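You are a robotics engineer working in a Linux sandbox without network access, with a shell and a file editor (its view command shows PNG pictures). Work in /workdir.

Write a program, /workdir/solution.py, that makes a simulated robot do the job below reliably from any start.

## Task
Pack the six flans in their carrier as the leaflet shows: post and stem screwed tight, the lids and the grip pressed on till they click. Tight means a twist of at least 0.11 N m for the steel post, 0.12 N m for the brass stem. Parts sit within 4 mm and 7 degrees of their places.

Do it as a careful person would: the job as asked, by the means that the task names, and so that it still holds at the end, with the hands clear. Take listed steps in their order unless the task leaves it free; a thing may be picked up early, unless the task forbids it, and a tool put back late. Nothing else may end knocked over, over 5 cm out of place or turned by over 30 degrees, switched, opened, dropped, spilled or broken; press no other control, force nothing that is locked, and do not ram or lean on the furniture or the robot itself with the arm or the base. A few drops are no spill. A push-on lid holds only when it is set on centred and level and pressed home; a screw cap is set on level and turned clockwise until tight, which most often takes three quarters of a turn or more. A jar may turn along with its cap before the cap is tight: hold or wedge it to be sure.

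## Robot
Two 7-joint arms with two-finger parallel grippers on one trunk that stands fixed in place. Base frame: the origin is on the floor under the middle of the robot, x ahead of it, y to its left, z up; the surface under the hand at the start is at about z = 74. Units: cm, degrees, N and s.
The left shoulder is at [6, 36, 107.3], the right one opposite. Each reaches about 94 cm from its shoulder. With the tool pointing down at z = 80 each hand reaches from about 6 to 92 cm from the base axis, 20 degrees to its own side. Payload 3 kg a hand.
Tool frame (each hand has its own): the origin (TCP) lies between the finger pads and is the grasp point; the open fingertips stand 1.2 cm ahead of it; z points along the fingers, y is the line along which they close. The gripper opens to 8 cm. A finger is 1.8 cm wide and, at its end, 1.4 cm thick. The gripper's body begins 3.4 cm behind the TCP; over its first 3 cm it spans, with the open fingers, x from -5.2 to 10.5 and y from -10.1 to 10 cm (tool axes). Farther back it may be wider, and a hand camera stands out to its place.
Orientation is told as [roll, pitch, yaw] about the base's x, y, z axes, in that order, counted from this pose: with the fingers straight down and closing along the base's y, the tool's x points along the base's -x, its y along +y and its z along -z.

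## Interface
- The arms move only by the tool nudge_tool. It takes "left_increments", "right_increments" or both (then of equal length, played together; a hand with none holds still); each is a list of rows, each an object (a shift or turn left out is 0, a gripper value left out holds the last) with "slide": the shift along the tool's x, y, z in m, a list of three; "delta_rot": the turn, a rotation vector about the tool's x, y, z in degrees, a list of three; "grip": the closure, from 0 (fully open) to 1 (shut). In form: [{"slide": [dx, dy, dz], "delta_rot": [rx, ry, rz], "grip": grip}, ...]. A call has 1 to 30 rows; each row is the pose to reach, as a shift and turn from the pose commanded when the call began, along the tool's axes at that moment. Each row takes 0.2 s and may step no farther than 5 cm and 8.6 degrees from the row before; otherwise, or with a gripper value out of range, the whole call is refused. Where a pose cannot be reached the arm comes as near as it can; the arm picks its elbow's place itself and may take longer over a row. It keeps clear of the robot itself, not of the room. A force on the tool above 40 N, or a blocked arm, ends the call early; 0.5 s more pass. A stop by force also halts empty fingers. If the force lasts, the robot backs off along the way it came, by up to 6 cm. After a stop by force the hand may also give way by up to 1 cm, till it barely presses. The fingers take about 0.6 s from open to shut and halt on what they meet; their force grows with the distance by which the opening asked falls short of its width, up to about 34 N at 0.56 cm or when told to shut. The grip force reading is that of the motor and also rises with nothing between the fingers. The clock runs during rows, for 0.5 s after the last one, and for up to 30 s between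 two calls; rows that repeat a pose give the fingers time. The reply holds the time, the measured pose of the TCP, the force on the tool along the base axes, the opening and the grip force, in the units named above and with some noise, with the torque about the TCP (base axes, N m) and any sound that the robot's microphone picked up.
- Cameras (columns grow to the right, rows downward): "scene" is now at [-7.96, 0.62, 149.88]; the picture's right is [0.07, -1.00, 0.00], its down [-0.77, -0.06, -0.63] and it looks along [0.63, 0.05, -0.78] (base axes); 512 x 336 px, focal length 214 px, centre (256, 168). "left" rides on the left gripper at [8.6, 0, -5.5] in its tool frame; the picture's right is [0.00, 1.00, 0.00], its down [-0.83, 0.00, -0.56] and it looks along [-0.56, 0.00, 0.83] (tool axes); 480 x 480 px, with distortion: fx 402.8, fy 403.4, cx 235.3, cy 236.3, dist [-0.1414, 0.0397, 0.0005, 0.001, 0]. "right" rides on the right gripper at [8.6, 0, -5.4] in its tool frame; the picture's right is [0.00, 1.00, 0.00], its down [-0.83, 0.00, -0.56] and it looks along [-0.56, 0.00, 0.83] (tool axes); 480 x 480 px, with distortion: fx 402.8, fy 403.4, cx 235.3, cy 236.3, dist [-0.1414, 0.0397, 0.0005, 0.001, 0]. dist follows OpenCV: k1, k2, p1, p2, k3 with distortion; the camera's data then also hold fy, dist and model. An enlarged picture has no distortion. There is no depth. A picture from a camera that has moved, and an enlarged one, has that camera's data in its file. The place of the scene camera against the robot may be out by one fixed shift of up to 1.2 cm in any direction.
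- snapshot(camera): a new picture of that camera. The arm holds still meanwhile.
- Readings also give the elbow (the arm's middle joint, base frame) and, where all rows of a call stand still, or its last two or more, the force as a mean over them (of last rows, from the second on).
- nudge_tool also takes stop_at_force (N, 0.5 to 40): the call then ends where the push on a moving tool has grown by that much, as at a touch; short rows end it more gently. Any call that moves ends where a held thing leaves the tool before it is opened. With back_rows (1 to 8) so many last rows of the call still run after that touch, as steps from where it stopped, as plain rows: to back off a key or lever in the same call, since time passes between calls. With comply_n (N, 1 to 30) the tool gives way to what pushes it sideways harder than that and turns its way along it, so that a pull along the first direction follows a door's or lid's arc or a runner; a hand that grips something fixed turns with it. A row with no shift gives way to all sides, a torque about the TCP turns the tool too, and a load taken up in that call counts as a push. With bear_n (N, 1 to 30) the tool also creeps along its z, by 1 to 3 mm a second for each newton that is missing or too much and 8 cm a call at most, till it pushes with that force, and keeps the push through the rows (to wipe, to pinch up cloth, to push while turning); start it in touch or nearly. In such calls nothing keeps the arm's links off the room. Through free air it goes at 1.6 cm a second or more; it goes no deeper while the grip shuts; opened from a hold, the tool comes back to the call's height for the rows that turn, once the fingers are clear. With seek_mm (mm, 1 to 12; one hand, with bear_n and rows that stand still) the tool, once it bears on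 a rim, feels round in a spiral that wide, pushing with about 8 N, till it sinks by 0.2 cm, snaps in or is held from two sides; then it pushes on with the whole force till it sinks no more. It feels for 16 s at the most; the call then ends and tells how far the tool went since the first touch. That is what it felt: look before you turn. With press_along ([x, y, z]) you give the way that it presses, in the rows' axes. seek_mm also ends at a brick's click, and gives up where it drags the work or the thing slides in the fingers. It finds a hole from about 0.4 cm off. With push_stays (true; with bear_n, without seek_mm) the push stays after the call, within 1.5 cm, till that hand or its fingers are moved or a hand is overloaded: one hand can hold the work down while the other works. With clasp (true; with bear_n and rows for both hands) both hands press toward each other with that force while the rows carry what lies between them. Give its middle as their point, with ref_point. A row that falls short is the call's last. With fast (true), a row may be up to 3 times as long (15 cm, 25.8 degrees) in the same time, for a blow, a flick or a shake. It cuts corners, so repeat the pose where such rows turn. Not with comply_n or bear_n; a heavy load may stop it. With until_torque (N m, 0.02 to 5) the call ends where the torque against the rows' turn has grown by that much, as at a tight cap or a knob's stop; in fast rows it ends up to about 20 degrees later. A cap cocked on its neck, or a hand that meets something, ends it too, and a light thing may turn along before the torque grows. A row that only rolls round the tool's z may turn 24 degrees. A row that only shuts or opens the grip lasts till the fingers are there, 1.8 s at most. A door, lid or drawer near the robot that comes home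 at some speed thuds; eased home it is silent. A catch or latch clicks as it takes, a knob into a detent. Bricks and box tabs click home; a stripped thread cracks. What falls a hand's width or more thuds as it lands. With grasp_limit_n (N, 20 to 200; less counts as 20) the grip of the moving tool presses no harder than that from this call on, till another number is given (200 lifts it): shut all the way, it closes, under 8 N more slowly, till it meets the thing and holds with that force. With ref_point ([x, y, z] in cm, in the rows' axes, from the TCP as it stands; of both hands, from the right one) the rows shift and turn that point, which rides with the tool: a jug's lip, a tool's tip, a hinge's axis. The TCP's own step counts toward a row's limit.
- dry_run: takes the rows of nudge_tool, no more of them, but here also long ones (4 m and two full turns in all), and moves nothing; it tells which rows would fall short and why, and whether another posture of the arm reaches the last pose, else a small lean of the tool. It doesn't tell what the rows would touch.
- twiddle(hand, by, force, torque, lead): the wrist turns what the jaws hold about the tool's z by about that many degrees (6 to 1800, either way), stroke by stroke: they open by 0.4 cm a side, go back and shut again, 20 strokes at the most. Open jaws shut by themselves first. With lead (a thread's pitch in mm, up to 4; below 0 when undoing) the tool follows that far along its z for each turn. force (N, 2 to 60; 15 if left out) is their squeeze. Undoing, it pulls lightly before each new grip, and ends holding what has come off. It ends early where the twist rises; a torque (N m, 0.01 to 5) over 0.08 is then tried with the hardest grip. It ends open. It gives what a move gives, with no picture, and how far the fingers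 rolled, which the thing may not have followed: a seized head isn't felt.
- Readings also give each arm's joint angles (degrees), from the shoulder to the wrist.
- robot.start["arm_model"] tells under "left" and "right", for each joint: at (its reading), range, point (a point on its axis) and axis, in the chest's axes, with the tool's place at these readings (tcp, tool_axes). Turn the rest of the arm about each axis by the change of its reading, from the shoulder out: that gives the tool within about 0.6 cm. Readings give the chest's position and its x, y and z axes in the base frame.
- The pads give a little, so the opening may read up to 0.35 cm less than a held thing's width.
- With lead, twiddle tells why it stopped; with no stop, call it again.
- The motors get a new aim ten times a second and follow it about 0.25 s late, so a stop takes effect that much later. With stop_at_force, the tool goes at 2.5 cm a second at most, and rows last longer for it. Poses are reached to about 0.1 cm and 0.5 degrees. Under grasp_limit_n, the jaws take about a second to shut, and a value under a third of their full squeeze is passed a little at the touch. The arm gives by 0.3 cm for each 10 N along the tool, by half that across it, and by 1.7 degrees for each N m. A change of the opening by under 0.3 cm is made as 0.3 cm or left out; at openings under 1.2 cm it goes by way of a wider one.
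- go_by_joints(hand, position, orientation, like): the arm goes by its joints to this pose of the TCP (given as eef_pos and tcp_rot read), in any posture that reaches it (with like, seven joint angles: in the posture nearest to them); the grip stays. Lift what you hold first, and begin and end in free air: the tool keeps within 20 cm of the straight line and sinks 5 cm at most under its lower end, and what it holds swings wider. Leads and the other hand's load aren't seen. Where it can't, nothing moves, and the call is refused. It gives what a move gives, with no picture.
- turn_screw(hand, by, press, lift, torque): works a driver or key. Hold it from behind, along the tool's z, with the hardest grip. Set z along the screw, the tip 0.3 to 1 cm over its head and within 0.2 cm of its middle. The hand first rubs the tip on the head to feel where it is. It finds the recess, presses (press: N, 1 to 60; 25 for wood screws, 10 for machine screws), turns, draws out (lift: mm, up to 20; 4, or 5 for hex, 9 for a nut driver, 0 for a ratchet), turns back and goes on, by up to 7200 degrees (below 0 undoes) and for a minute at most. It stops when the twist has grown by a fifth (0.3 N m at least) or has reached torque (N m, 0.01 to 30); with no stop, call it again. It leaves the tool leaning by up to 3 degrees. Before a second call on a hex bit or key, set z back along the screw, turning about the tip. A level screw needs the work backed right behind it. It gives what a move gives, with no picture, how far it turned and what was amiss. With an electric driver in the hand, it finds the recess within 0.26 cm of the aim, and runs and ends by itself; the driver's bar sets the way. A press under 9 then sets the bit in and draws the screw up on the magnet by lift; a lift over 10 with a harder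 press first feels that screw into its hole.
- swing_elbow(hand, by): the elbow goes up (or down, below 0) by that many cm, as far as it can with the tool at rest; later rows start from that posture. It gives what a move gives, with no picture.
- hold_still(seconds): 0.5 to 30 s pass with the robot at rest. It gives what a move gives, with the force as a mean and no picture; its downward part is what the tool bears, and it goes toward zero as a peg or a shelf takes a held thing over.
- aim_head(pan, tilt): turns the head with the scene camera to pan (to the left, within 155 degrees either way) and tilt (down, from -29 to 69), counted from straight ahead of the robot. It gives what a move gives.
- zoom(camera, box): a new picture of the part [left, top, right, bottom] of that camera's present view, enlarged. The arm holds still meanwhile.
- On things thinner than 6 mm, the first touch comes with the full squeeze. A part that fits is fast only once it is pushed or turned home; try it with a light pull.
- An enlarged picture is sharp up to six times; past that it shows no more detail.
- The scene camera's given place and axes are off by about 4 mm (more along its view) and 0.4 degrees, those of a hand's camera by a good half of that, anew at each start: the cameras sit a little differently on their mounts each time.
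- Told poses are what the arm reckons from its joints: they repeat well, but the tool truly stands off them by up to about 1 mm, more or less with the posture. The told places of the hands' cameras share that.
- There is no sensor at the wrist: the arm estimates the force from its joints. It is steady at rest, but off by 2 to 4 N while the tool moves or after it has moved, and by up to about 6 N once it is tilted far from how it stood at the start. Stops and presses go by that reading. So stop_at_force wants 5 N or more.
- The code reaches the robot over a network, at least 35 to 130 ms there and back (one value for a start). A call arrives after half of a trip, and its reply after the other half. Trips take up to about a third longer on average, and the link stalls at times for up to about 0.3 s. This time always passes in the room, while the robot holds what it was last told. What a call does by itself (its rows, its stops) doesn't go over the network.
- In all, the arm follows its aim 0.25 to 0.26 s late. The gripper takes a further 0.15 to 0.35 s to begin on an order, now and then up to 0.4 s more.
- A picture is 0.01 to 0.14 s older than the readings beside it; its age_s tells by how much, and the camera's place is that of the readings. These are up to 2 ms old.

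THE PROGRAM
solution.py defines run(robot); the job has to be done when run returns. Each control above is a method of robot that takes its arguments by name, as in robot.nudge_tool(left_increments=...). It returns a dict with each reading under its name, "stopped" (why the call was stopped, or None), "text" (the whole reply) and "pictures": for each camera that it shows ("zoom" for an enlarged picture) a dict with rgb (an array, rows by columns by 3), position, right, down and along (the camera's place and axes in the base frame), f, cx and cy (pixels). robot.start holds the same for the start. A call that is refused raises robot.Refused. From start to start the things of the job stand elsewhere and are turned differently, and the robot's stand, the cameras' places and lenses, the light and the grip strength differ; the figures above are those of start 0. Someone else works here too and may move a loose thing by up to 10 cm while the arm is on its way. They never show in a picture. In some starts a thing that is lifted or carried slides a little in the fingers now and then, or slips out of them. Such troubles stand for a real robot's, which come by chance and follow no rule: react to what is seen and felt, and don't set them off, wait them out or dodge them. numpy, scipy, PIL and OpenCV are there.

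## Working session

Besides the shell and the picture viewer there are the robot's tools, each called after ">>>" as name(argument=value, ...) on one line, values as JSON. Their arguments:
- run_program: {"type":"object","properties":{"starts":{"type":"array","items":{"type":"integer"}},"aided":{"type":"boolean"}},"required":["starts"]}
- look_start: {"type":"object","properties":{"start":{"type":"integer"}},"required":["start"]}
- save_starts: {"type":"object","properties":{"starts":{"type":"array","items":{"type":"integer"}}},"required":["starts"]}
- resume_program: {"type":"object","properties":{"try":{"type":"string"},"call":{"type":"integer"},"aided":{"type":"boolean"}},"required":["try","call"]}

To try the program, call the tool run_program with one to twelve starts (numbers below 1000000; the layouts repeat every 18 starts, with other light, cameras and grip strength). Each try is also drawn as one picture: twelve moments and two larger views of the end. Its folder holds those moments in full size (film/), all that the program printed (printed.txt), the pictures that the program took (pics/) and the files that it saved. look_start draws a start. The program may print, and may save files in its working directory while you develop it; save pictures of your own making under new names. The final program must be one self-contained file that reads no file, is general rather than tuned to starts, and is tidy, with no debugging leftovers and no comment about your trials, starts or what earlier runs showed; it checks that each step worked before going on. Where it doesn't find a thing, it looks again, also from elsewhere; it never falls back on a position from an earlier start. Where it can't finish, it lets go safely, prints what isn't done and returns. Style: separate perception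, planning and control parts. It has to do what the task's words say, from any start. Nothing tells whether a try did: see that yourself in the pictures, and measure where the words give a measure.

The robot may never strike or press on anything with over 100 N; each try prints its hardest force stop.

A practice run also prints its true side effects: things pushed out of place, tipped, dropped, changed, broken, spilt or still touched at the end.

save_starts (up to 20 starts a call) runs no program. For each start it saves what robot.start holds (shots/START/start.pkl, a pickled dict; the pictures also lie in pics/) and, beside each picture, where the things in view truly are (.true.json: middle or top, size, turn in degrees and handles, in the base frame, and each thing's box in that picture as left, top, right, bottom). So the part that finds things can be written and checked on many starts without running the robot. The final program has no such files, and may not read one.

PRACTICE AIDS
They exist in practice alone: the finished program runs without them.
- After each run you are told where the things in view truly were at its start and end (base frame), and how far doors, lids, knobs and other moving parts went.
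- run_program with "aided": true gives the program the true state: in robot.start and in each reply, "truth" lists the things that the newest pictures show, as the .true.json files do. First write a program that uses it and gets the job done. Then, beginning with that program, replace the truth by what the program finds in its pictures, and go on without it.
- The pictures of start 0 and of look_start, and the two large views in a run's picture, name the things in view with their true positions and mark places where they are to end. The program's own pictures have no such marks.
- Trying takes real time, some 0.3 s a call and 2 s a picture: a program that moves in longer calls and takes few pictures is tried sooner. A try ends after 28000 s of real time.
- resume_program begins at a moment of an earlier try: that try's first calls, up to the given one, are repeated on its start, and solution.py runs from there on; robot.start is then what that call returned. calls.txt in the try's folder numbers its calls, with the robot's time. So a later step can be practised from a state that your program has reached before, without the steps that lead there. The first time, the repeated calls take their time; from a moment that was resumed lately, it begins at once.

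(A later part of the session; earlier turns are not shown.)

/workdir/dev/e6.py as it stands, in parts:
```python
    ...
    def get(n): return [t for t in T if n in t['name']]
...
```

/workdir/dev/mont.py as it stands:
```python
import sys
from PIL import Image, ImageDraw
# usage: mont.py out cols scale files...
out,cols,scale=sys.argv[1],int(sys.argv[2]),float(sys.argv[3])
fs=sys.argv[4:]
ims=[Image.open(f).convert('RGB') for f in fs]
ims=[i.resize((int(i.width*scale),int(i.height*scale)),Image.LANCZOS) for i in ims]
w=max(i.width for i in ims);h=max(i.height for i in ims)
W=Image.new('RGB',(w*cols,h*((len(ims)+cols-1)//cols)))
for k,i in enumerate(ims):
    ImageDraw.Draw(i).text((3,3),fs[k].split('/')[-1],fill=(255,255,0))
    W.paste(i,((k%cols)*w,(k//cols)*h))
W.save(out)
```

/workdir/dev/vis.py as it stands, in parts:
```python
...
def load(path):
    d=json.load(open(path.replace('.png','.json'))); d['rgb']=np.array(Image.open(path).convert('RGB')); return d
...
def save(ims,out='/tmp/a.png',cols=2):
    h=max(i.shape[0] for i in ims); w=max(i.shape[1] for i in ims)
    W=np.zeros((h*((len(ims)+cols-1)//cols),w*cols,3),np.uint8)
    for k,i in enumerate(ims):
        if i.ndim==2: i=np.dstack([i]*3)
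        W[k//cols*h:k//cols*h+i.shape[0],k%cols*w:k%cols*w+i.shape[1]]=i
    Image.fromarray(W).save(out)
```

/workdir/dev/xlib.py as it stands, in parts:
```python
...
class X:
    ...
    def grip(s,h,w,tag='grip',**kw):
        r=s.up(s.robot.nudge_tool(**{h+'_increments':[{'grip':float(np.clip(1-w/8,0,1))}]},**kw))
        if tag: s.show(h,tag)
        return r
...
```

View /tmp/a.png

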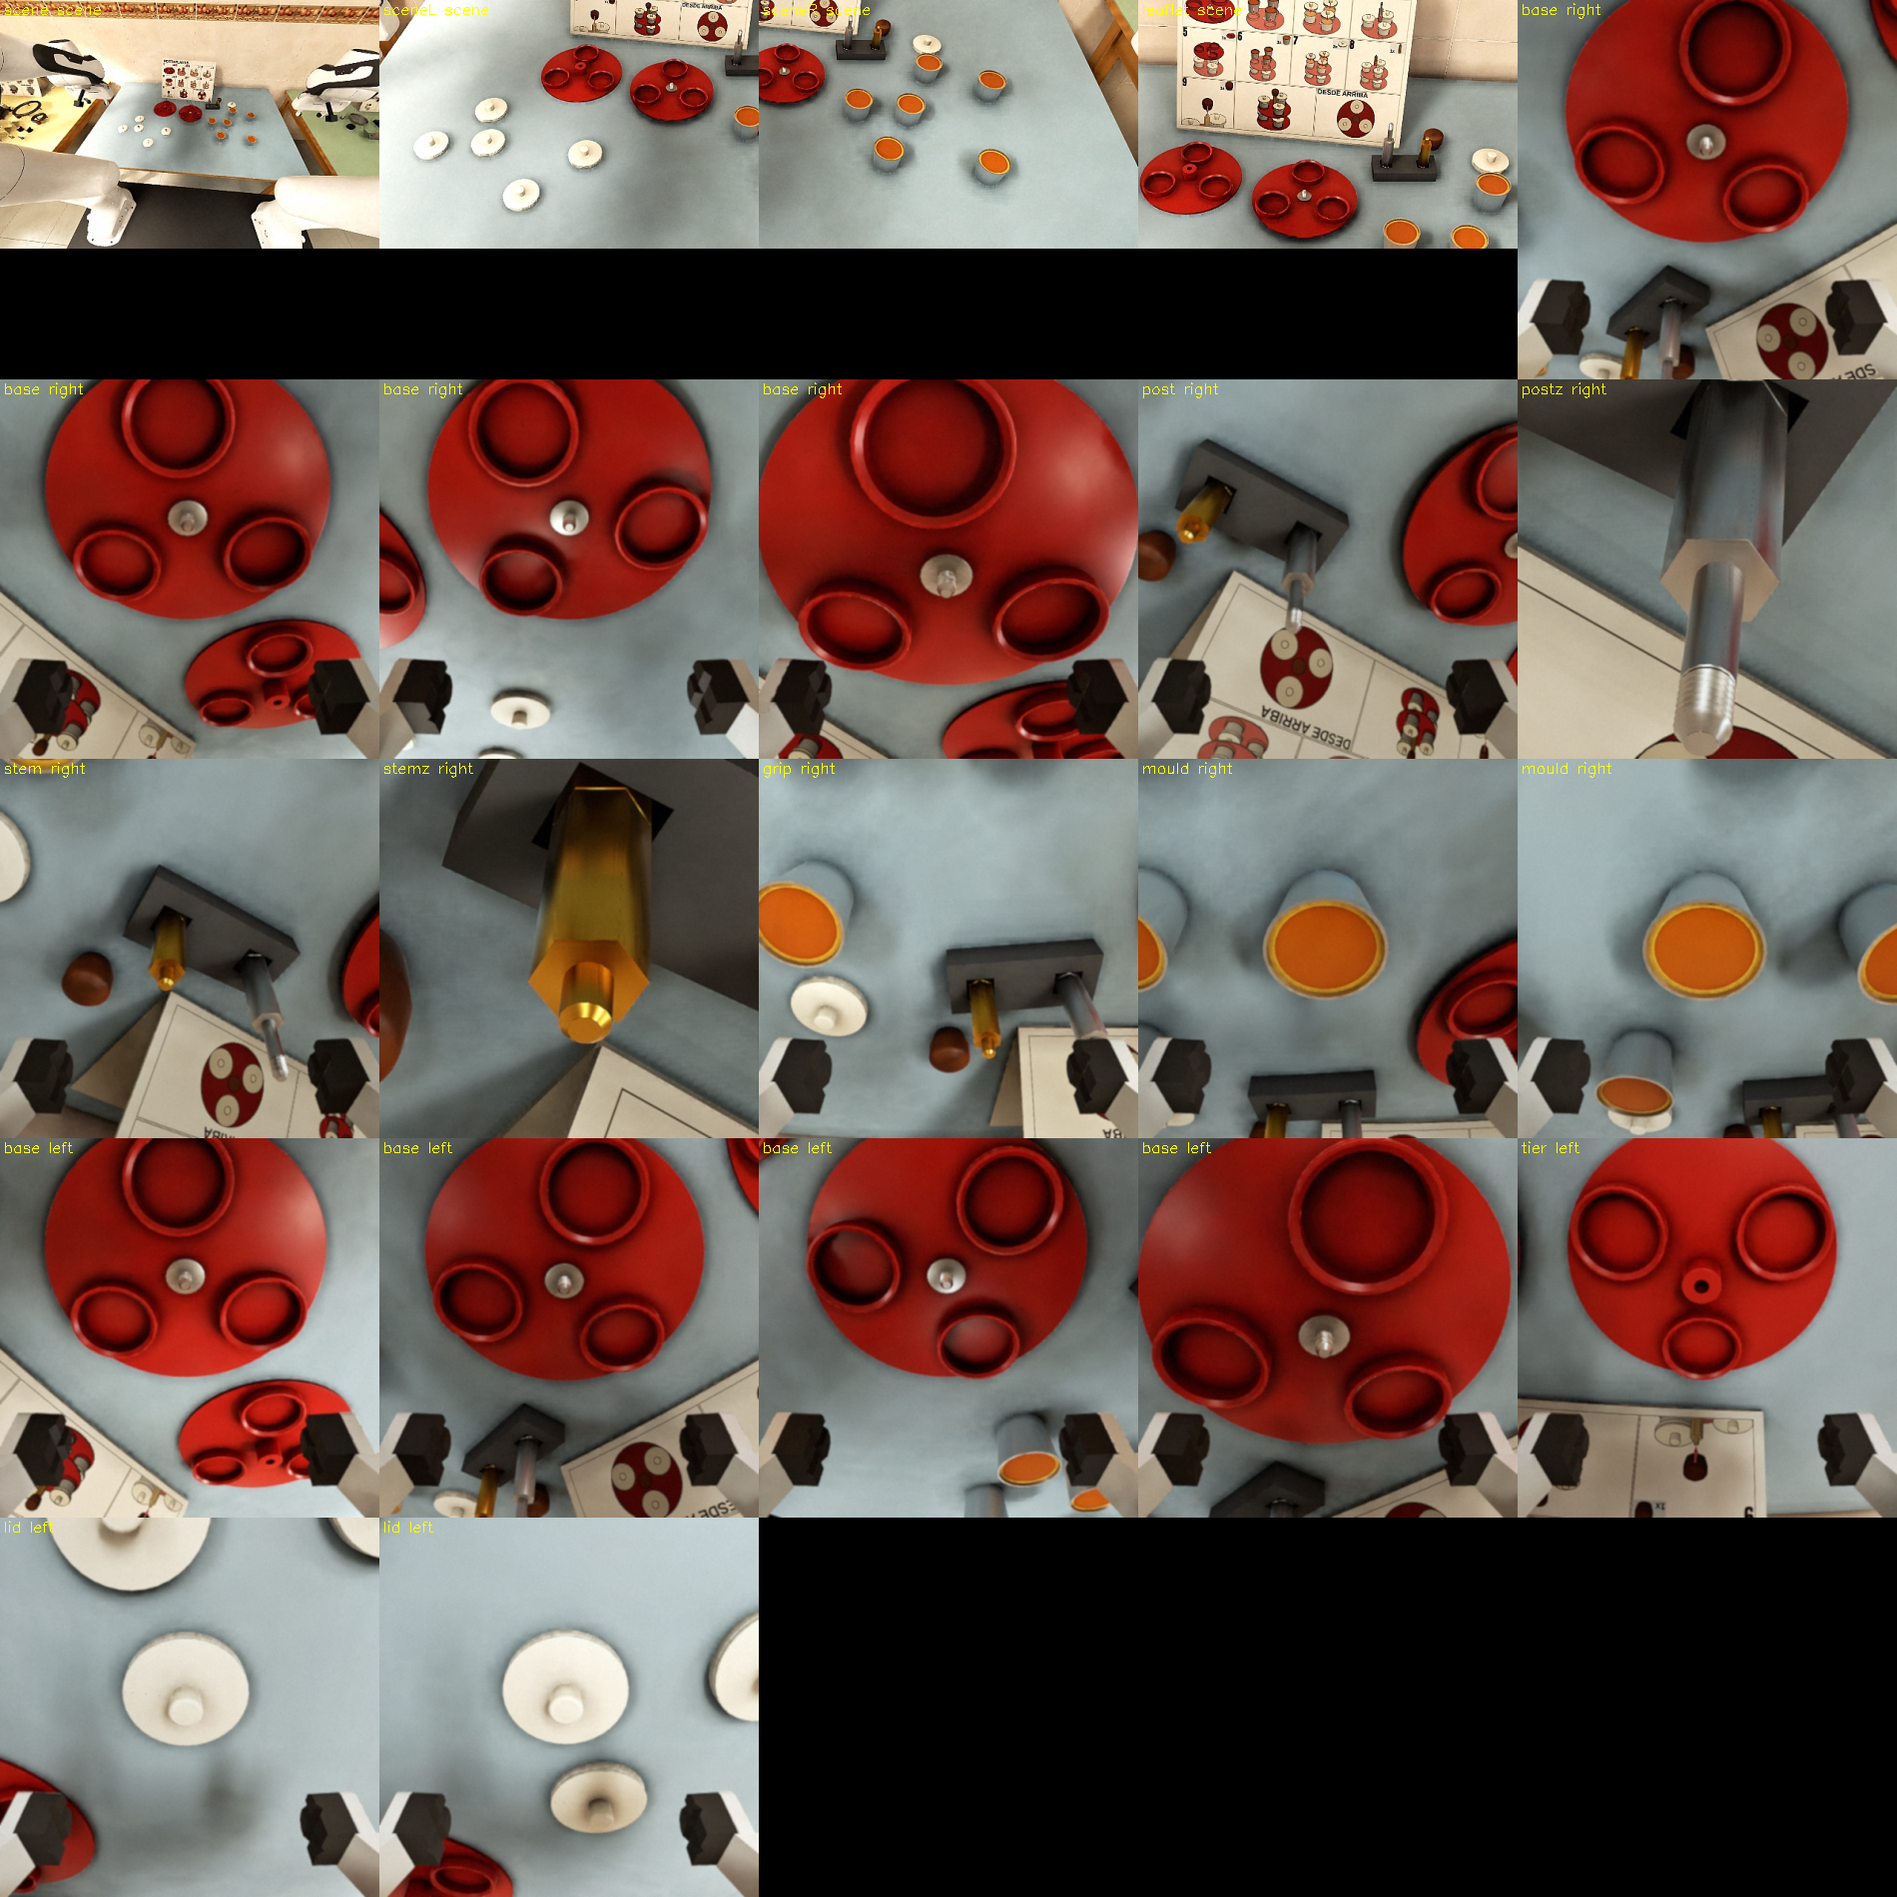

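```bash
cd /workdir && cat > dev/showlog.py <<'E'
import sys,pickle,cv2,numpy as np
sys.path.insert(0,'dev'); import vis
ims=[]
for f in sys.argv[2:]:
  L=pickle.load(open(f,'rb'))
  seen=set()
  for e in L:
    if e['tag'] not in sys.argv[1].split(',') or (e['tag'],e['hand']) in seen: continue
    seen.add((e['tag'],e['hand']))
    im=e['pic']['rgb'].copy(); im=cv2.resize(im,None,fx=300/im.shape[1],fy=300/im.shape[1],interpolation=cv2.INTER_AREA)
    cv2.putText(im,e['tag']+' '+e['hand'],(3,14),0,0.5,(255,255,0)); ims.append(im)
vis.save(ims,cols=5)
E
python dev/showlog.py sceneL,sceneR,base,post,stem,grip,mould,tier,lid runs/010_start1/log.pkl runs/010_start15/log.pkl
```

```text
(no output)
```

View /tmp/a.png

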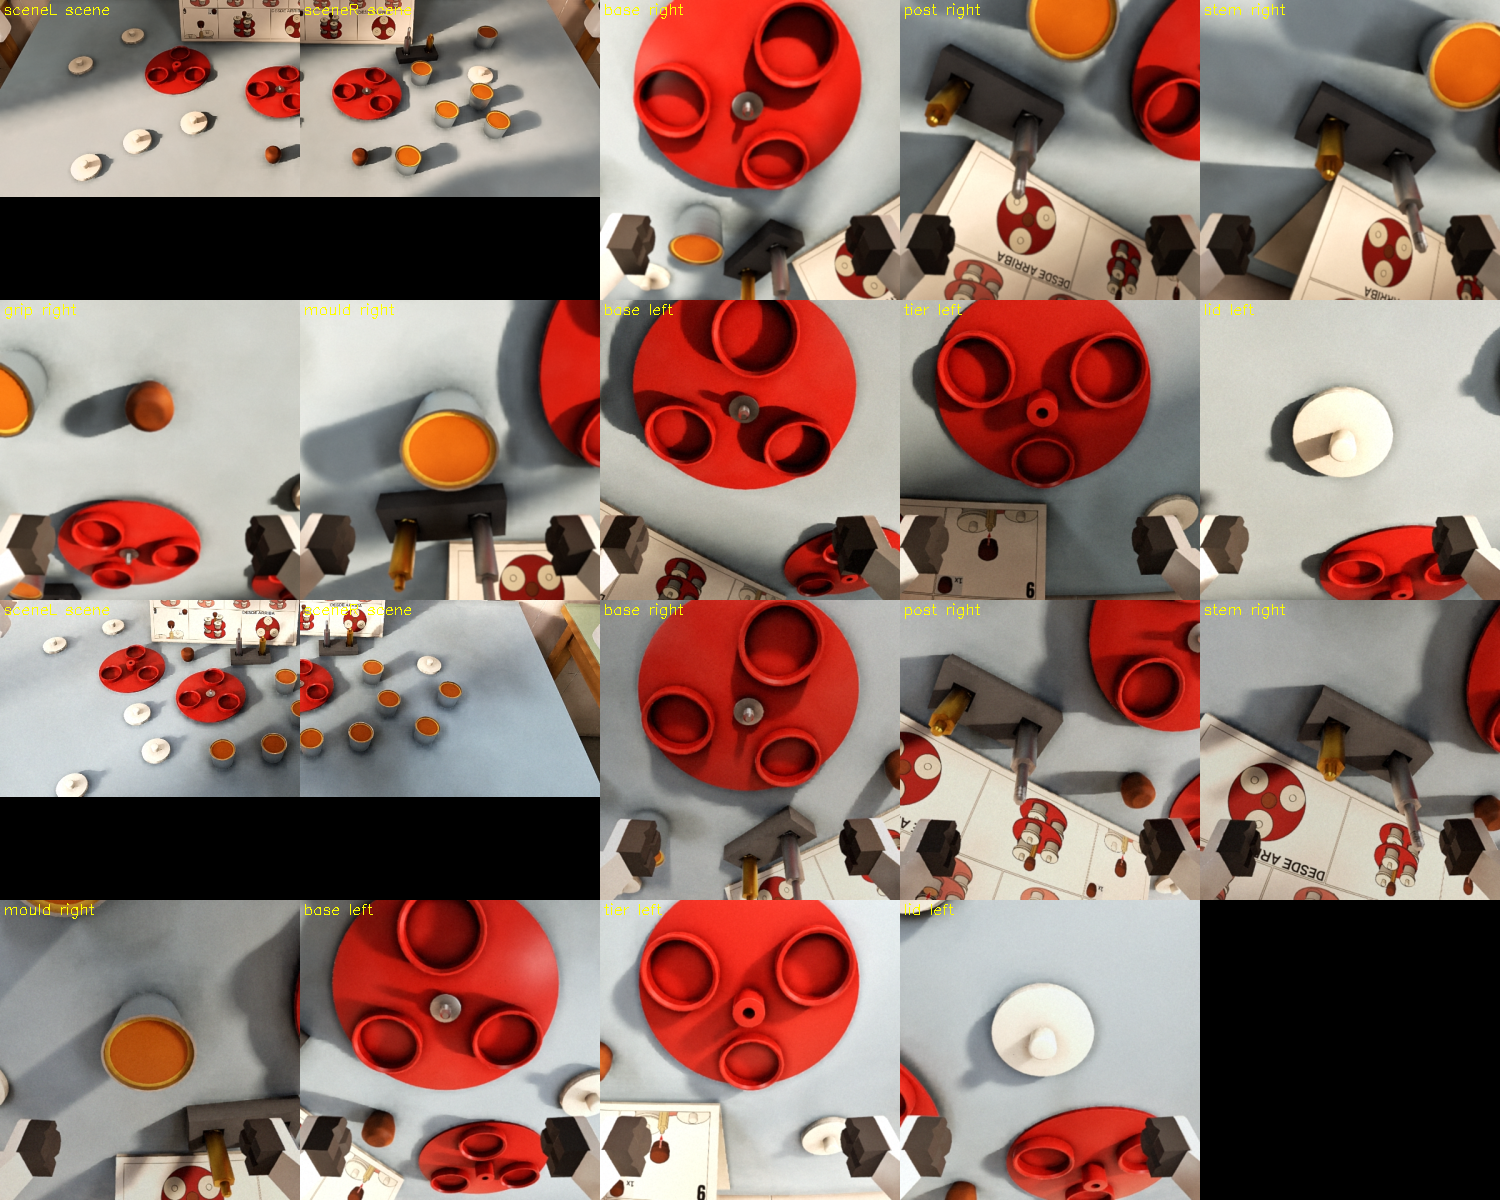

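```bash
cd /workdir && python - <<'E'
import pickle,numpy as np
L=pickle.load(open('runs/010_start5/log.pkl','rb'))
for e in (L[0],L[1],L[4]):
    print({k:v for k,v in e['pic'].items() if k!='rgb'})
s=pickle.load(open('shots/0/start.pkl','rb'))
print(s.keys())
m=s['arm_model']; print(m.keys()); print(m['right'])
for t in L[8]['truth']: print(t)
E
ls runs/004_start0/pics runs/005_start0/pics runs/007_start0/pics runs/009_start0/pics | grep png | tr '\n' ' '
```

```text
{'position': array([ -7.73,   0.76, 150.21]), 'right': array([ 8.91e-02, -9.96e-01, -2.00e-04]), 'down': array([-0.7467, -0.0667, -0.6619]), 'along': array([ 0.6592,  0.0591, -0.7496]), 'f': 191.7, 'cx': 256.0, 'cy': 168.0, 'age_s': 0.025}
{'position': array([ -7.73,   0.78, 150.21]), 'right': array([ 0.0891, -0.996 ,  0.    ]), 'down': array([-0.7467, -0.0668, -0.6618]), 'along': array([ 0.6592,  0.059 , -0.7497]), 'f': 681.6, 'cx': 391.1, 'cy': 175.1, 'age_s': 0.039}
{'position': array([63.75, 12.5 , 93.35]), 'right': array([ 0.7252,  0.6886, -0.0051]), 'down': array([ 0.5717, -0.598 ,  0.5617]), 'along': array([ 0.3837, -0.4103, -0.8274]), 'f': 402.8, 'cx': 235.3, 'cy': 236.3, 'fy': 403.4, 'dist': array([-0.1414,  0.0397,  0.0005,  0.001 ,  0.    ]), 'model': 'radial', 'age_s': 0.043}
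dict_keys(['stopped', 'text', 'time', 'left_eef_pos', 'left_tcp_rot', 'left_wrist_force', 'left_wrist_torque', 'left_gripper_width', 'left_grasp_force', 'left_joint angles', 'left_elbow', 'right_eef_pos', 'right_tcp_rot', 'right_wrist_force', 'right_wrist_torque', 'right_gripper_width', 'right_grasp_force', 'right_joint angles', 'right_elbow', 'chest position', 'chest axes', 'head pan, tilt', 'pictures', 'arm_model'])
dict_keys(['left', 'right'])
{'at': [14.22, -0.92, 3.95, 132.21, 0.08, 48.67, 18.15], 'range': [[-164.0, 164.0], [-99.0, 99.0], [-164.0, 164.0], [6.0, 174.0], [-164.0, 164.0], [-33.0, 179.0], [-209.0, 119.0]], 'point': [[6.0, -36.0, 0.0], [6.0, -36.0, 0.0], [5.51, -36.12, 31.6], [13.35, -33.55, 31.73], [45.94, -22.88, 12.59], [45.94, -22.88, 12.59], [54.31, -20.14, 1.89]], 'axis': [[0.0, 0.0, 1.0], [-0.2457, 0.9693, 0.0], [-0.0156, -0.0039, 0.9999], [-0.3119, 0.9501, -0.0011], [0.7141, 0.2336, -0.6599], [-0.311, 0.9504, -0.0001], [0.0006, 0.0001, -1.0]], 'slides': [False, False, False, False, False, False, False], 'tcp': [54.31, -20.14, -8.11], 'tool_axes': [[-1.0, 0.0006, -0.0006], [0.0006, 1.0, 0.0001], [0.0006, 0.0001, -1.0]]}
{'name': 'flan carrier base', 'centre': [69.7, 6.2, 75.4], 'size': [17.8, 17.8, 2.8], 'yaw': -92.0, 'tilt': 0, 'foot_top_z': [74.0, 76.8]}
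{'name': 'upper flan tier', 'centre': [74.0, 26.5, 75.2], 'size': [17.8, 17.8, 2.4], 'yaw': -90.0, 'tilt': 0, 'foot_top_z': [74.0, 76.4]}
{'name': 'filled flan mould', 'centre': [60.1, -9.5, 76.3], 'size': [5.7, 5.7, 4.6], 'yaw': 2.0, 'tilt': 0, 'foot_top_z': [74.0, 78.6]}
{'name': 'filled flan mould', 'centre': [72.2, -24.8, 76.3], 'size': [5.7, 5.7, 4.6], 'yaw': 90.0, 'tilt': 0, 'foot_top_z': [74.0, 78.6]}
{'name': 'filled flan mould', 'centre': [59.6, -19.8, 76.3], 'size': [5.7, 5.7, 4.6], 'yaw': 174.0, 'tilt': 0, 'foot_top_z': [74.0, 78.6]}
{'name': 'filled flan mould', 'centre': [48.0, -14.8, 76.3], 'size': [5.7, 5.7, 4.6], 'yaw': -99.0, 'tilt': 0, 'foot_top_z': [74.0, 78.6]}
{'name': 'filled flan mould', 'centre': [46.7, -33.5, 76.3], 'size': [5.7, 5.7, 4.6], 'yaw': 117.0, 'tilt': 0, 'foot_top_z': [74.0, 78.6]}
{'name': 'filled flan mould', 'centre': [67.9, -37.3, 76.3], 'size': [5.7, 5.7, 4.6], 'yaw': 144.0, 'tilt': 0, 'foot_top_z': [74.0, 78.6]}
{'name': 'steel post', 'centre': [78.6, -7.5, 79.6], 'size': [1.9, 1.6, 10.3], 'yaw': -85.0, 'tilt': 0, 'foot_top_z': [74.5, 84.8]}
{'name': 'brass stem', 'centre': [79.2, -13.9, 78.1], 'size': [1.9, 1.6, 7.3], 'yaw': -85.0, 'tilt': 0, 'foot_top_z': [74.5, 81.8]}
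{'name': 'wooden grip', 'centre': [86.8, -16.2, 75.6], 'size': [3.6, 3.6, 3.2], 'yaw': 170.0, 'tilt': 0, 'foot_top_z': [74.0, 77.2]}
{'name': 'white flan lid', 'centre': [51.2, 21.1, 75.1], 'size': [6.4, 6.4, 2.3], 'yaw': -167.0, 'tilt': 0, 'foot_top_z': [74.0, 76.3]}
{'name': 'white flan lid', 'centre': [52.4, 40.4, 75.1], 'size': [6.4, 6.4, 2.3], 'yaw': -1.0, 'tilt': 0, 'foot_top_z': [74.0, 76.3]}
{'name': 'white flan lid', 'centre': [41.1, 30.7, 75.1], 'size': [6.4, 6.4, 2.3], 'yaw': 154.0, 'tilt': 0, 'foot_top_z': [74.0, 76.3]}
{'name': 'white flan lid', 'centre': [50.9, 51.2, 75.1], 'size': [6.4, 6.4, 2.3], 'yaw': 176.0, 'tilt': 0, 'foot_top_z': [74.0, 76.3]}
{'name': 'white flan lid', 'centre': [61.0, 42.6, 75.1], 'size': [6.4, 6.4, 2.3], 'yaw': -7.0, 'tilt': 0, 'foot_top_z': [74.0, 76.3]}
000_left.png 000_right.png 000_scene.png 004_right.png 005_zoom.png 006_zoom.png 007_zoom.png 010_right.png 011_zoom.png 014_right.png 016_right.png 017_zoom.png 022_left.png 024_left.png 025_zoom.png 027_left.png 028_zoom.png 032_left.png 033_zoom.png 034_zoom.png 038_left.png 040_left.png 041_scene.png 000_left.png 000_right.png 000_scene.png 004_right.png 005_zoom.png 015_right.png 020_right.png 032_right.png 037_right.png 049_right.png 054_right.png 059_left.png 069_left.png 085_left.png 097_left.png 103_left.png 115_left.png 122_left.png 124_zoom.png 127_right.png 133_right.png 137_right.png 141_right.png 143_right.png 162_right.png 166_right.png 167_zoom.png 178_left.png 182_left.png 187_left.png 143_right.png 149_left.png 150_zoom.png 157_left.png 161_left.png 165_left.png 179_right.png 191_right.png 203_right.png 215_left.png 220_left.png 231_left.png 235_left.png 247_right.png 252_right.png 254_right.png 255_zoom.png 259_right.png 263_right.png 267_right.png 275_right.png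 
```

```bash
cd /workdir && python dev/mont.py /tmp/a.png 5 0.65 runs/005_start0/pics/{015_right,049_right,054_right,069_left,115_left,122_left,137_right,141_right}.png runs/009_start0/pics/{149_left,161_left,165_left,203_right,215_left,254_right,267_right}.png
```

```text
(no output)
```

View /tmp/a.png

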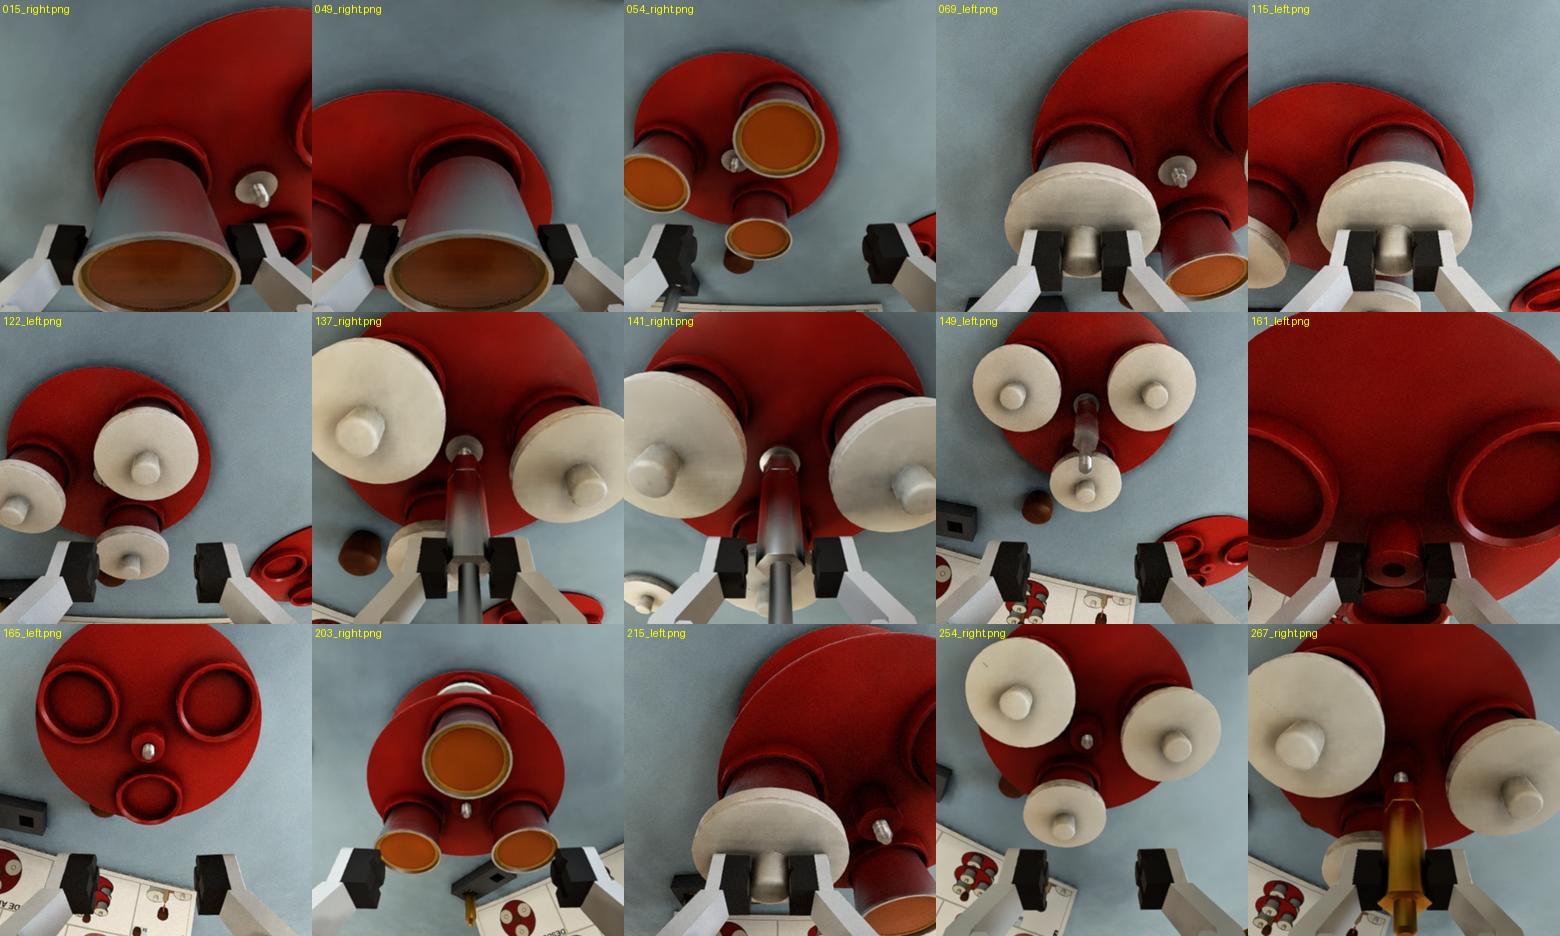

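```bash
cd /workdir && mkdir -p src && cat > src/a_head.py <<'E'
"""Packs six flans into their two-tier carrier.

The order is the leaflet's: three moulds, three lids, steel post, upper tier,
three moulds, three lids, brass stem, wooden grip.

The file has five parts: geometry, perception (finding things in pictures),
planning (where the hands go), control (moving and feeling) and the job itself.
Lengths are in cm, angles in degrees, forces in N and twists in N m.
"""
from dataclasses import dataclass, field
from functools import cached_property

import cv2
import numpy as np
from scipy import ndimage
from scipy.optimize import least_squares
from scipy.spatial.transform import Rotation

# ---------------------------------------------------------------------------
# Geometry
# ---------------------------------------------------------------------------

TABLE = 74.0
UP = np.array([0.0, 0.0, 1.0])


def turn(vector):
    """The rotation matrix of a rotation vector."""
    return Rotation.from_rotvec(vector, degrees=True).as_matrix()


def heading(angle):
    """The level unit vector at this angle (or these angles) from the x axis."""
    angle = np.radians(angle)
    return np.stack([np.cos(angle), np.sin(angle), np.zeros_like(angle)], axis=-1)


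def bearing(vector):
    """The angle of a vector from the x axis, seen from above."""
    return float(np.degrees(np.arctan2(vector[1], vector[0])))


def wrap(angle, period=360.0):
    """The equivalent angle nearest to zero."""
    return (angle + period / 2) % period - period / 2


def apart(a, b):
    """The level distance between two points."""
    return float(np.hypot(a[0] - b[0], a[1] - b[1]))


@dataclass
class Pose:
    """A frame: its origin and its axes (as columns). A thing's origin is its foot."""
    origin: np.ndarray
    axes: np.ndarray = field(default_factory=lambda: np.eye(3))

    @staticmethod
    def upright(place, z, yaw=0.0):
        return Pose(np.array([place[0], place[1], z], float), turn(yaw * UP))

    def __matmul__(self, other):
        return Pose(self.apply(other.origin), self.axes @ other.axes)

    def apply(self, points):
        return np.asarray(points, float) @ self.axes.T + self.origin

    def inverse(self):
        return Pose(-self.axes.T @ self.origin, self.axes.T)

    def shifted(self, shift):
        return Pose(self.origin + shift, self.axes)

    def at_height(self, z):
        return self.shifted((z - self.z) * UP)

    @property
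    def z(self):
        return float(self.origin[2])

    @property
    def yaw(self):
        return wrap(bearing(self.axes[:, 1]) - 90)

    @property
    def tilt(self):
        return float(np.degrees(np.arccos(min(1.0, abs(self.axes[2, 2])))))


def turned(*profile, sides=72):
    """Points on a solid of revolution (or a prism), from (radius, height) pairs."""
    around = heading(np.arange(sides) * 360 / sides)
    return np.vstack([radius * around + height * UP for radius, height in profile])


def lattice(xs, ys, zs):
    """All points with these coordinates."""
    return np.stack(np.meshgrid(xs, ys, zs), axis=-1).reshape(-1, 3).astype(float)


E
cat > src/b_see.py <<'E'
# ---------------------------------------------------------------------------
# Perception: pictures and outlines
# ---------------------------------------------------------------------------

@dataclass
class Shape:
    """A convex shape, and the mix of log colours that is higher inside it than around it."""
    points: np.ndarray
    colour: tuple
    contrast: float


@dataclass
class Fit:
    """A shape laid on a picture, with the edges that bear it out."""
    pose: Pose
    support: float
    points: np.ndarray
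    edges: np.ndarray
    normals: np.ndarray


class View:
    """A picture with its camera. The correction is a shift and a turn in camera axes."""

    def __init__(self, picture, correction):
        self.picture = picture
        told = np.array([picture["right"], picture["down"], picture["along"]], float).T
        self.position = np.asarray(picture["position"], float) + told @ correction[:3]
        self.axes = told @ turn(correction[3:])
        self.focal = np.array([picture["f"], picture.get("fy", picture["f"])])
        self.centre = np.array([picture["cx"], picture["cy"]]) - 0.5
        self.distortion = picture.get("dist", np.zeros(5))
        self.size = np.array(np.shape(picture["rgb"])[1::-1])

    @cached_property
    def log_colour(self):
        """Logarithms of the colours: their differences hardly depend on the light."""
        rgb = np.asarray(self.picture["rgb"], np.float32)
        return np.log(cv2.GaussianBlur(rgb, (0, 0), 0.7) + 12)

    def slopes(self, points):
        local = (np.asarray(points, float) - self.position) @ self.axes
        return local[..., :2] / np.maximum(local[..., 2:], 0.5)

    def project(self, points):
        x, y = np.moveaxis(np.clip(self.slopes(points), -9, 9), -1, 0)
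        k1, k2, p1, p2, k3 = self.distortion
        rr = x * x + y * y
        gain = 1 + rr * (k1 + rr * (k2 + rr * k3))
        bent = np.stack([x * gain + 2 * p1 * x * y + p2 * (rr + 2 * x * x),
                         y * gain + 2 * p2 * x * y + p1 * (rr + 2 * y * y)], axis=-1)
        return bent * self.focal + self.centre

    def pixel_size(self, point):
        return float((point - self.position) @ self.axes[:, 2] / self.focal[0])

    def shows(self, pixels):
        return np.all((pixels > 2) & (pixels < self.size - 3), axis=-1)

    def channel(self, colour, blur=0.0):
        image = self.log_colour @ np.array(colour, np.float32)
        return cv2.GaussianBlur(image, (0, 0), blur) if blur else image


def sample(image, pixels):
    """The values of a one-channel image at (column, row) places."""
    return ndimage.map_coordinates(image, [pixels[..., 1], pixels[..., 0]], order=1, mode="nearest")


def outline(view, shape, pose, count):
    """Evenly spread points of a shape's outline, and their outward normals in the picture."""
    flat = view.slopes(pose.apply(shape.points))
    hull = cv2.convexHull((1000 * flat).astype(np.float32), returnPoints=False)[:, 0]
    loop = np.append(hull, hull[0])
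    way = np.append(0, np.cumsum(np.linalg.norm(np.diff(flat[loop], axis=0), axis=1)))

    def along(offset):
        stations = (np.arange(count) + offset) / count * way[-1]
        return np.stack([np.interp(stations, way, c) for c in shape.points[loop].T], axis=1)

    tangents = view.project(pose.apply(along(0.8))) - view.project(pose.apply(along(0.2)))
    normals = tangents[:, ::-1] * [1, -1]
    return along(0.5), normals / (np.linalg.norm(normals, axis=1, keepdims=True) + 1e-9)


def match(view, shape, pose, shifts, step):
    """For each shift of the pose, the share of the outline that lies on fitting edges."""
    width = max(1.5, 0.8 * step / view.pixel_size(pose.origin))
    image = view.channel(shape.colour, 0.5 * width)
    points, normals = outline(view, shape, pose, 40)
    pixels = view.project(pose.apply(points) + shifts[..., None, :])
    drop = sample(image, pixels - width * normals) - sample(image, pixels + width * normals)
    return np.mean(np.tanh(drop / shape.contrast) * view.shows(pixels), axis=-1)


def scan(view, shape, pose, reach, step):
    """The poses within reach (in x and y) at which the outline matches, best first."""
    xs, ys = (np.arange(-int(r / step), int(r / step) + 1) * step for r in np.broadcast_to(reach, 2))
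    shifts = lattice(xs, ys, [0]).reshape(len(ys), len(xs), 3)
    scores = match(view, shape, pose, shifts, step)
    peaks = (scores == ndimage.maximum_filter(scores, size=5)) & (scores > 0.15)
    found = [(score, pose.shifted(shift)) for score, shift in zip(scores[peaks], shifts[peaks])]
    return sorted(found, key=lambda item: -item[0])


def nearest_edges(view, image, pixels, normals, reach):
    """Along each normal, the place and the height of the best step down within reach pixels."""
    offsets = np.arange(-2 * int(reach + 4), 2 * int(reach + 4) + 1) / 2
    lines = pixels[:, None] + offsets[:, None] * normals[:, None]
    across = normals[:, None, ::-1] * [1, -1]
    profiles = np.mean([sample(image, lines + side * across) for side in (-1, 0, 1)], axis=0)
    drops = -8 * ndimage.gaussian_filter1d(profiles, 1.5, axis=1, order=1)
    crest = (drops >= ndimage.maximum_filter1d(drops, 3, axis=1)) & (np.abs(offsets) <= reach)
    merit = np.maximum(drops, 0) * crest * view.shows(lines)
    best = np.clip(np.argmax(merit * np.exp(-(offsets / reach) ** 2), axis=1), 1, len(offsets) - 2)
    rows = np.arange(len(pixels))
    before, top, after = (drops[rows, best + k] for k in (-1, 0, 1))
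    fine = np.clip((after - before) / (4 * top - 2 * before - 2 * after + 1e-9), -1, 1) / 2
    return pixels + (offsets[best] + fine)[:, None] * normals, merit[rows, best]


def refine(view, shape, place, play, reach):
    """Fits a shape's outline to the picture's edges, starting up to reach (cm) off.

    place(values) gives the pose for the free values, and play tells how far each
    of them may be expected to lie from zero.
    """
    image = view.channel(shape.colour)
    play = np.append(play, 0.5)
    values = np.zeros(len(play))
    first = max(3.0, reach / view.pixel_size(place(values[:-1]).origin))
    for span in np.geomspace(first, 2.5, 5):
        pose = place(values[:-1])
        points, normals = outline(view, shape, pose, 120)
        edges, drops = nearest_edges(view, image, view.project(pose.apply(points)), normals, span)

        def misses(trial):
            pixels = view.project(place(trial[:-1]).apply(points))
            return np.sum((edges - pixels) * normals, axis=1) - trial[-1]

        slope = np.stack([(misses(values) - misses(values + 0.01 * unit)) / 0.01
                          for unit in np.eye(len(play))], axis=1)
        for _ in range(4):
            miss = misses(values)
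            weight = np.tanh(drops / shape.contrast) ** 2 / (1 + (3 * miss / span) ** 2) ** 2
            normal = slope.T @ (weight[:, None] * slope) + np.diag(4 / play ** 2)
            values = values + np.linalg.solve(normal, slope.T @ (weight * miss) - 4 * values / play ** 2)
    good = (np.abs(misses(values)) < 1.5) & (drops > 0.5 * shape.contrast)
    return Fit(place(values[:-1]), float(np.mean(good)), points[good], edges[good], normals[good])


def refine_level(view, shape, pose, reach, yaw_play=0.01):
    """Fits a shape that may only slide and turn in the level plane."""
    def place(values):
        return Pose(pose.origin + [values[0], values[1], 0], turn(values[2] * UP) @ pose.axes)
    return refine(view, shape, place, [2.0, 2.0, yaw_play], reach)


DISC = Shape(turned((8.9, 0.0), (8.9, -0.4)), (1, -1, 0), 0.4)
CARAMEL = Shape(turned((2.3, 4.25)), (1, -1, 0), 0.1)
RIM = Shape(turned((2.63, 4.6)), (1, 0, -1), 0.25)
LID = Shape(turned((3.2, 0.0), (3.2, 0.87)), (1, 0, 0), 0.1)
GRIP = Shape(turned((1.3, 0.0), (1.8, 1.6), (1.7, 2.6), (0.9, 3.2)), (1, 0, -2), 0.4)
HOLDER = Shape(lattice([-5.35, 5.35], [-2.4, 2.4], [0, 2.0]), (0, -1, 0), 0.25)
E
cat > dev/t1.py <<'E'
import sys,pickle,time
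exec(open('src/a_head.py').read()+open('src/b_see.py').read())
sys.path.insert(0,'dev'); import vis
def draw(view,shape,fit,k=1,crop=True,size=400):
    im=cv2.resize(np.array(view.picture['rgb']),None,fx=4,fy=4,interpolation=cv2.INTER_CUBIC)
    p,_=outline(view,shape,fit.pose,160); u=(view.project(fit.pose.apply(p))+0.5)*4
    for q in u: cv2.circle(im,(int(q[0]),int(q[1])),1,(0,255,0),-1)
    for q in (fit.edges+0.5)*4: cv2.circle(im,(int(q[0]),int(q[1])),1,(0,0,255),-1)
    c=(u.max(0)+u.min(0))/2; h=(u.max(0)-u.min(0)).max()*0.6
    return cv2.resize(cv2.getRectSubPix(im,(int(2*h),int(2*h)),tuple(map(float,c))),(size,size),interpolation=cv2.INTER_AREA)
def calib(pics,fits,verbose=True):
    def res(v):
        out=[v[:3]/0.25*3,v[3:6]/0.25*3,[v[8]/0.5*3]]
        for p,f in zip(pics,fits):
            px=View(p,v[:6]).project(f.points+[v[6],v[7],75.2])
            out.append(np.sum((f.edges-px)*f.normals,1)-v[8])
        return np.concatenate(out)
    v0=np.r_[np.zeros(6),np.mean([f.pose.origin[:2] for f in fits],0),0]
    r=least_squares(res,v0)
    if verbose: print('  calib',r.x.round(3),'rms',np.std(r.fun[7:]).round(2),'before',np.std(res(v0)[7:]).round(2))
    return r.x
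if __name__=='__main__':
  ims=[]
  for run in sys.argv[1:]:
    L=pickle.load(open(run+'/log.pkl','rb')); cor={}
    print(run)
    for h in ('right','left'):
        es=[e for e in L if e['tag']=='base' and e['hand']==h]; fits=[]
        for e in es:
            v=View(e['pic'],np.zeros(6)); c=np.array(e['thing']['centre']); t=time.time()
            s,p=scan(v,DISC,Pose.upright(c+[1,1.3,0],75.2),4,0.25)[0]
            f=refine_level(v,DISC,p,0.4); fits.append(f)
            print(' ',h,round(s,2),round(f.support,2),(f.pose.origin-c)[:2].round(2),round(time.time()-t,2))
        x=calib([e['pic'] for e in es],fits); cor[h]=x[:6]; print('  err',(x[6:8]-c[:2]).round(2))
        x=calib([e['pic'] for e in es[:3]],fits[:3])
    for e in L:
        for tag,shape in (('mould',CARAMEL),('mould',RIM),('lid',LID),('grip',GRIP),('tier',DISC),('post',HOLDER),('stem',HOLDER)):
            if e['tag']!=tag: continue
            v=View(e['pic'],cor[e['hand']]); c=np.array(e['thing']['centre']); yaw=e['thing']['yaw']
            if shape is HOLDER: c=c+heading(yaw)*(3.2 if tag=='post' else -3.2)
            r=scan(v,shape,Pose.upright(c+[1,-.6,0],74.4 if tag=='tier' else 74,yaw),3,0.2)
            f=refine_level(v,shape,r[0][1],0.3,10 if shape is HOLDER else 0.01)
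            print(' ',tag,[round(float(s),2) for s,_ in r[:2]],round(f.support,2),(f.pose.origin-c)[:2].round(2),round(wrap(f.pose.yaw-yaw),1))
            if run==sys.argv[1]: ims.append(draw(v,shape,f))
  vis.save(ims,cols=4)
E
python dev/t1.py runs/010_start1 runs/010_start5 runs/010_start15
```

```text
runs/010_start1
  right 0.74 0.68 [-0.1   0.36] 0.03
  right 0.71 0.62 [-0.36 -0.19] 0.02
  right 0.73 0.65 [ 0.22 -0.38] 0.02
  right 0.5 0.47 [-0.3  -0.18] 0.02
  calib [-1.0300e-01  1.7400e-01  2.0900e-01 -2.5600e-01 -1.3900e-01 -8.5000e-02
  6.0111e+01 -6.0330e+00 -3.7000e-02] rms 0.54 before 4.58
  err [ 0.01 -0.03]
  calib [-1.5300e-01  2.5900e-01  2.0700e-01 -8.9000e-02 -3.7000e-02 -2.0000e-03
  6.0104e+01 -6.0350e+00  5.7000e-02] rms 0.44 before 4.68
  left 0.76 0.62 [ 0.16 -0.22] 0.02
  left 0.79 0.71 [-0.22 -0.08] 0.02
  left 0.78 0.65 [-0.06  0.26] 0.02
  left 0.67 0.26 [-0.2  -0.16] 0.02
  calib [ 2.3200e-01  4.4000e-02 -1.0800e-01 -1.1200e-01  7.1000e-02  2.0000e-03
  6.0106e+01 -5.9930e+00 -1.7200e-01] rms 0.64 before 3.89
  err [0.01 0.01]
  calib [ 2.2500e-01  8.7000e-02 -1.2100e-01 -4.1000e-02  8.3000e-02  1.8000e-02
  6.0104e+01 -5.9890e+00 -7.1000e-02] rms 0.5 before 3.93
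  post [0.72, 0.62] 0.72 [ 0.08 -0.29] -0.2
  stem [0.79, 0.68] 0.76 [ 0.08 -0.21] -0.1
  grip [1.0, 0.34] 0.85 [-0.05  0.01] 0.0
  mould [0.99, 0.53] 1.0 [ 0.17 -0.  ] -0.0
  mould [0.99] 0.81 [ 0.1  -0.03] 0.0
  mould [0.97, 0.55] 1.0 [ 0.11 -0.06] -0.0
  mould [0.99] 0.68 [ 0.22 -0.08] -0.0
  tier [0.75, 0.23] 0.75 [-0.04 -0.05] -0.0
  lid [0.96] 0.93 [0.02 0.05] -0.0
  lid [0.97, 0.16] 0.95 [-0.01  0.03] 0.0
runs/010_start5
  right 0.81 0.72 [0.11 0.03] 0.02
  right 0.75 0.7 [-0.14 -0.03] 0.02
  right 0.75 0.67 [-0.06 -0.22] 0.02
  right 0.55 0.57 [-0.09  0.02] 0.02
  calib [-1.0500e-01 -5.2000e-02 -3.4000e-02 -1.6000e-01 -1.0100e-01 -5.0000e-02
  6.9709e+01  6.1180e+00 -5.1000e-02] rms 0.54 before 2.14
  err [ 0.01 -0.08]
  calib [-1.1400e-01  7.0000e-03 -3.1000e-02 -3.9000e-02 -7.9000e-02 -3.2000e-02
  6.9708e+01  6.1130e+00 -3.3000e-02] rms 0.52 before 2.23
  left 0.77 0.68 [ 0.1  -0.02] 0.02
  left 0.81 0.62 [ 0.2  -0.22] 0.02
  left 0.76 0.64 [ 0.04 -0.17] 0.02
  left 0.72 0.35 [ 0.23 -0.23] 0.02
  calib [-1.6000e-02 -8.2000e-02 -1.8700e-01 -9.4000e-02 -1.3000e-02 -0.0000e+00
  6.9793e+01  6.0860e+00 -3.4500e-01] rms 0.66 before 1.54
  err [ 0.09 -0.11]
  calib [-1.5000e-02 -2.3000e-02 -2.1900e-01 -3.0000e-03 -1.6000e-02 -5.0000e-03
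  6.9792e+01  6.0880e+00 -1.2000e-01] rms 0.57 before 1.31
  post [0.65, 0.57] 0.63 [0.01 0.17] -0.1
  stem [0.78, 0.66] 0.74 [-0.01 -0.15] -0.2
  grip [1.0, 0.26] 1.0 [0.02 0.06] 0.0
  mould [0.99] 1.0 [ 0.03 -0.1 ] 0.0
  mould [1.0] 1.0 [-0.04 -0.11] 0.0
  mould [1.0] 1.0 [ 0.07 -0.06] 0.0
  mould [1.0] 1.0 [-0.01 -0.07] 0.0
  tier [0.81, 0.24] 0.78 [0.12 0.  ] 0.0
  lid [1.0, 0.27] 1.0 [0.14 0.09] -0.0
  lid [1.0, 0.33] 0.97 [0.17 0.09] -0.0
runs/010_start15
  right 0.79 0.32 [ 0.28 -0.16] 0.02
  right 0.78 0.44 [0.11 0.34] 0.02
  right 0.78 0.58 [-0.23  0.09] 0.02
  right 0.7 0.31 [0.1 0.4] 0.02
  calib [-0.125 -0.222 -0.274 -0.085  0.155  0.127 61.31  10.746 -0.272] rms 0.89 before 3.54
  err [0.01 0.05]
  calib [-4.5000e-02 -1.3700e-01 -3.0100e-01  5.4000e-02 -3.0000e-03  7.0000e-03
  6.1311e+01  1.0738e+01 -1.2500e-01] rms 0.72 before 3.15
  left 0.73 0.72 [-0.12 -0.12] 0.02
  left 0.76 0.69 [-0.11  0.14] 0.02
  left 0.76 0.71 [0.05 0.07] 0.02
  left 0.6 0.36 [-0.14  0.2 ] 0.02
  calib [-4.5000e-02  1.2200e-01  2.0400e-01  1.2300e-01  6.6000e-02  5.5000e-02
  6.1265e+01  1.0715e+01 -1.0800e-01] rms 0.55 before 1.88
  err [-0.03  0.02]
  calib [-3.0000e-03  6.7000e-02  1.7100e-01 -1.4000e-02 -1.7000e-02 -1.0000e-02
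  6.1265e+01  1.0708e+01  6.9000e-02] rms 0.54 before 1.6
  post [0.53, 0.47] 0.37 [2.47 0.13] -0.1
  stem [0.62, 0.5] 0.57 [-0.04 -0.23] 0.2
  mould [1.0, 0.48] 1.0 [0.02 0.03] 0.0
  mould [1.0] 1.0 [-0.05  0.02] 0.0
  mould [1.0, 0.19] 1.0 [0.04 0.06] 0.0
  mould [1.0] 1.0 [-0.04  0.06] -0.0
  tier [0.75, 0.18] 0.75 [0.02 0.06] -0.0
  lid [1.0, 0.2] 0.99 [0.02 0.02] 0.0
  lid [1.0] 1.0 [-0.    0.07] -0.0
```

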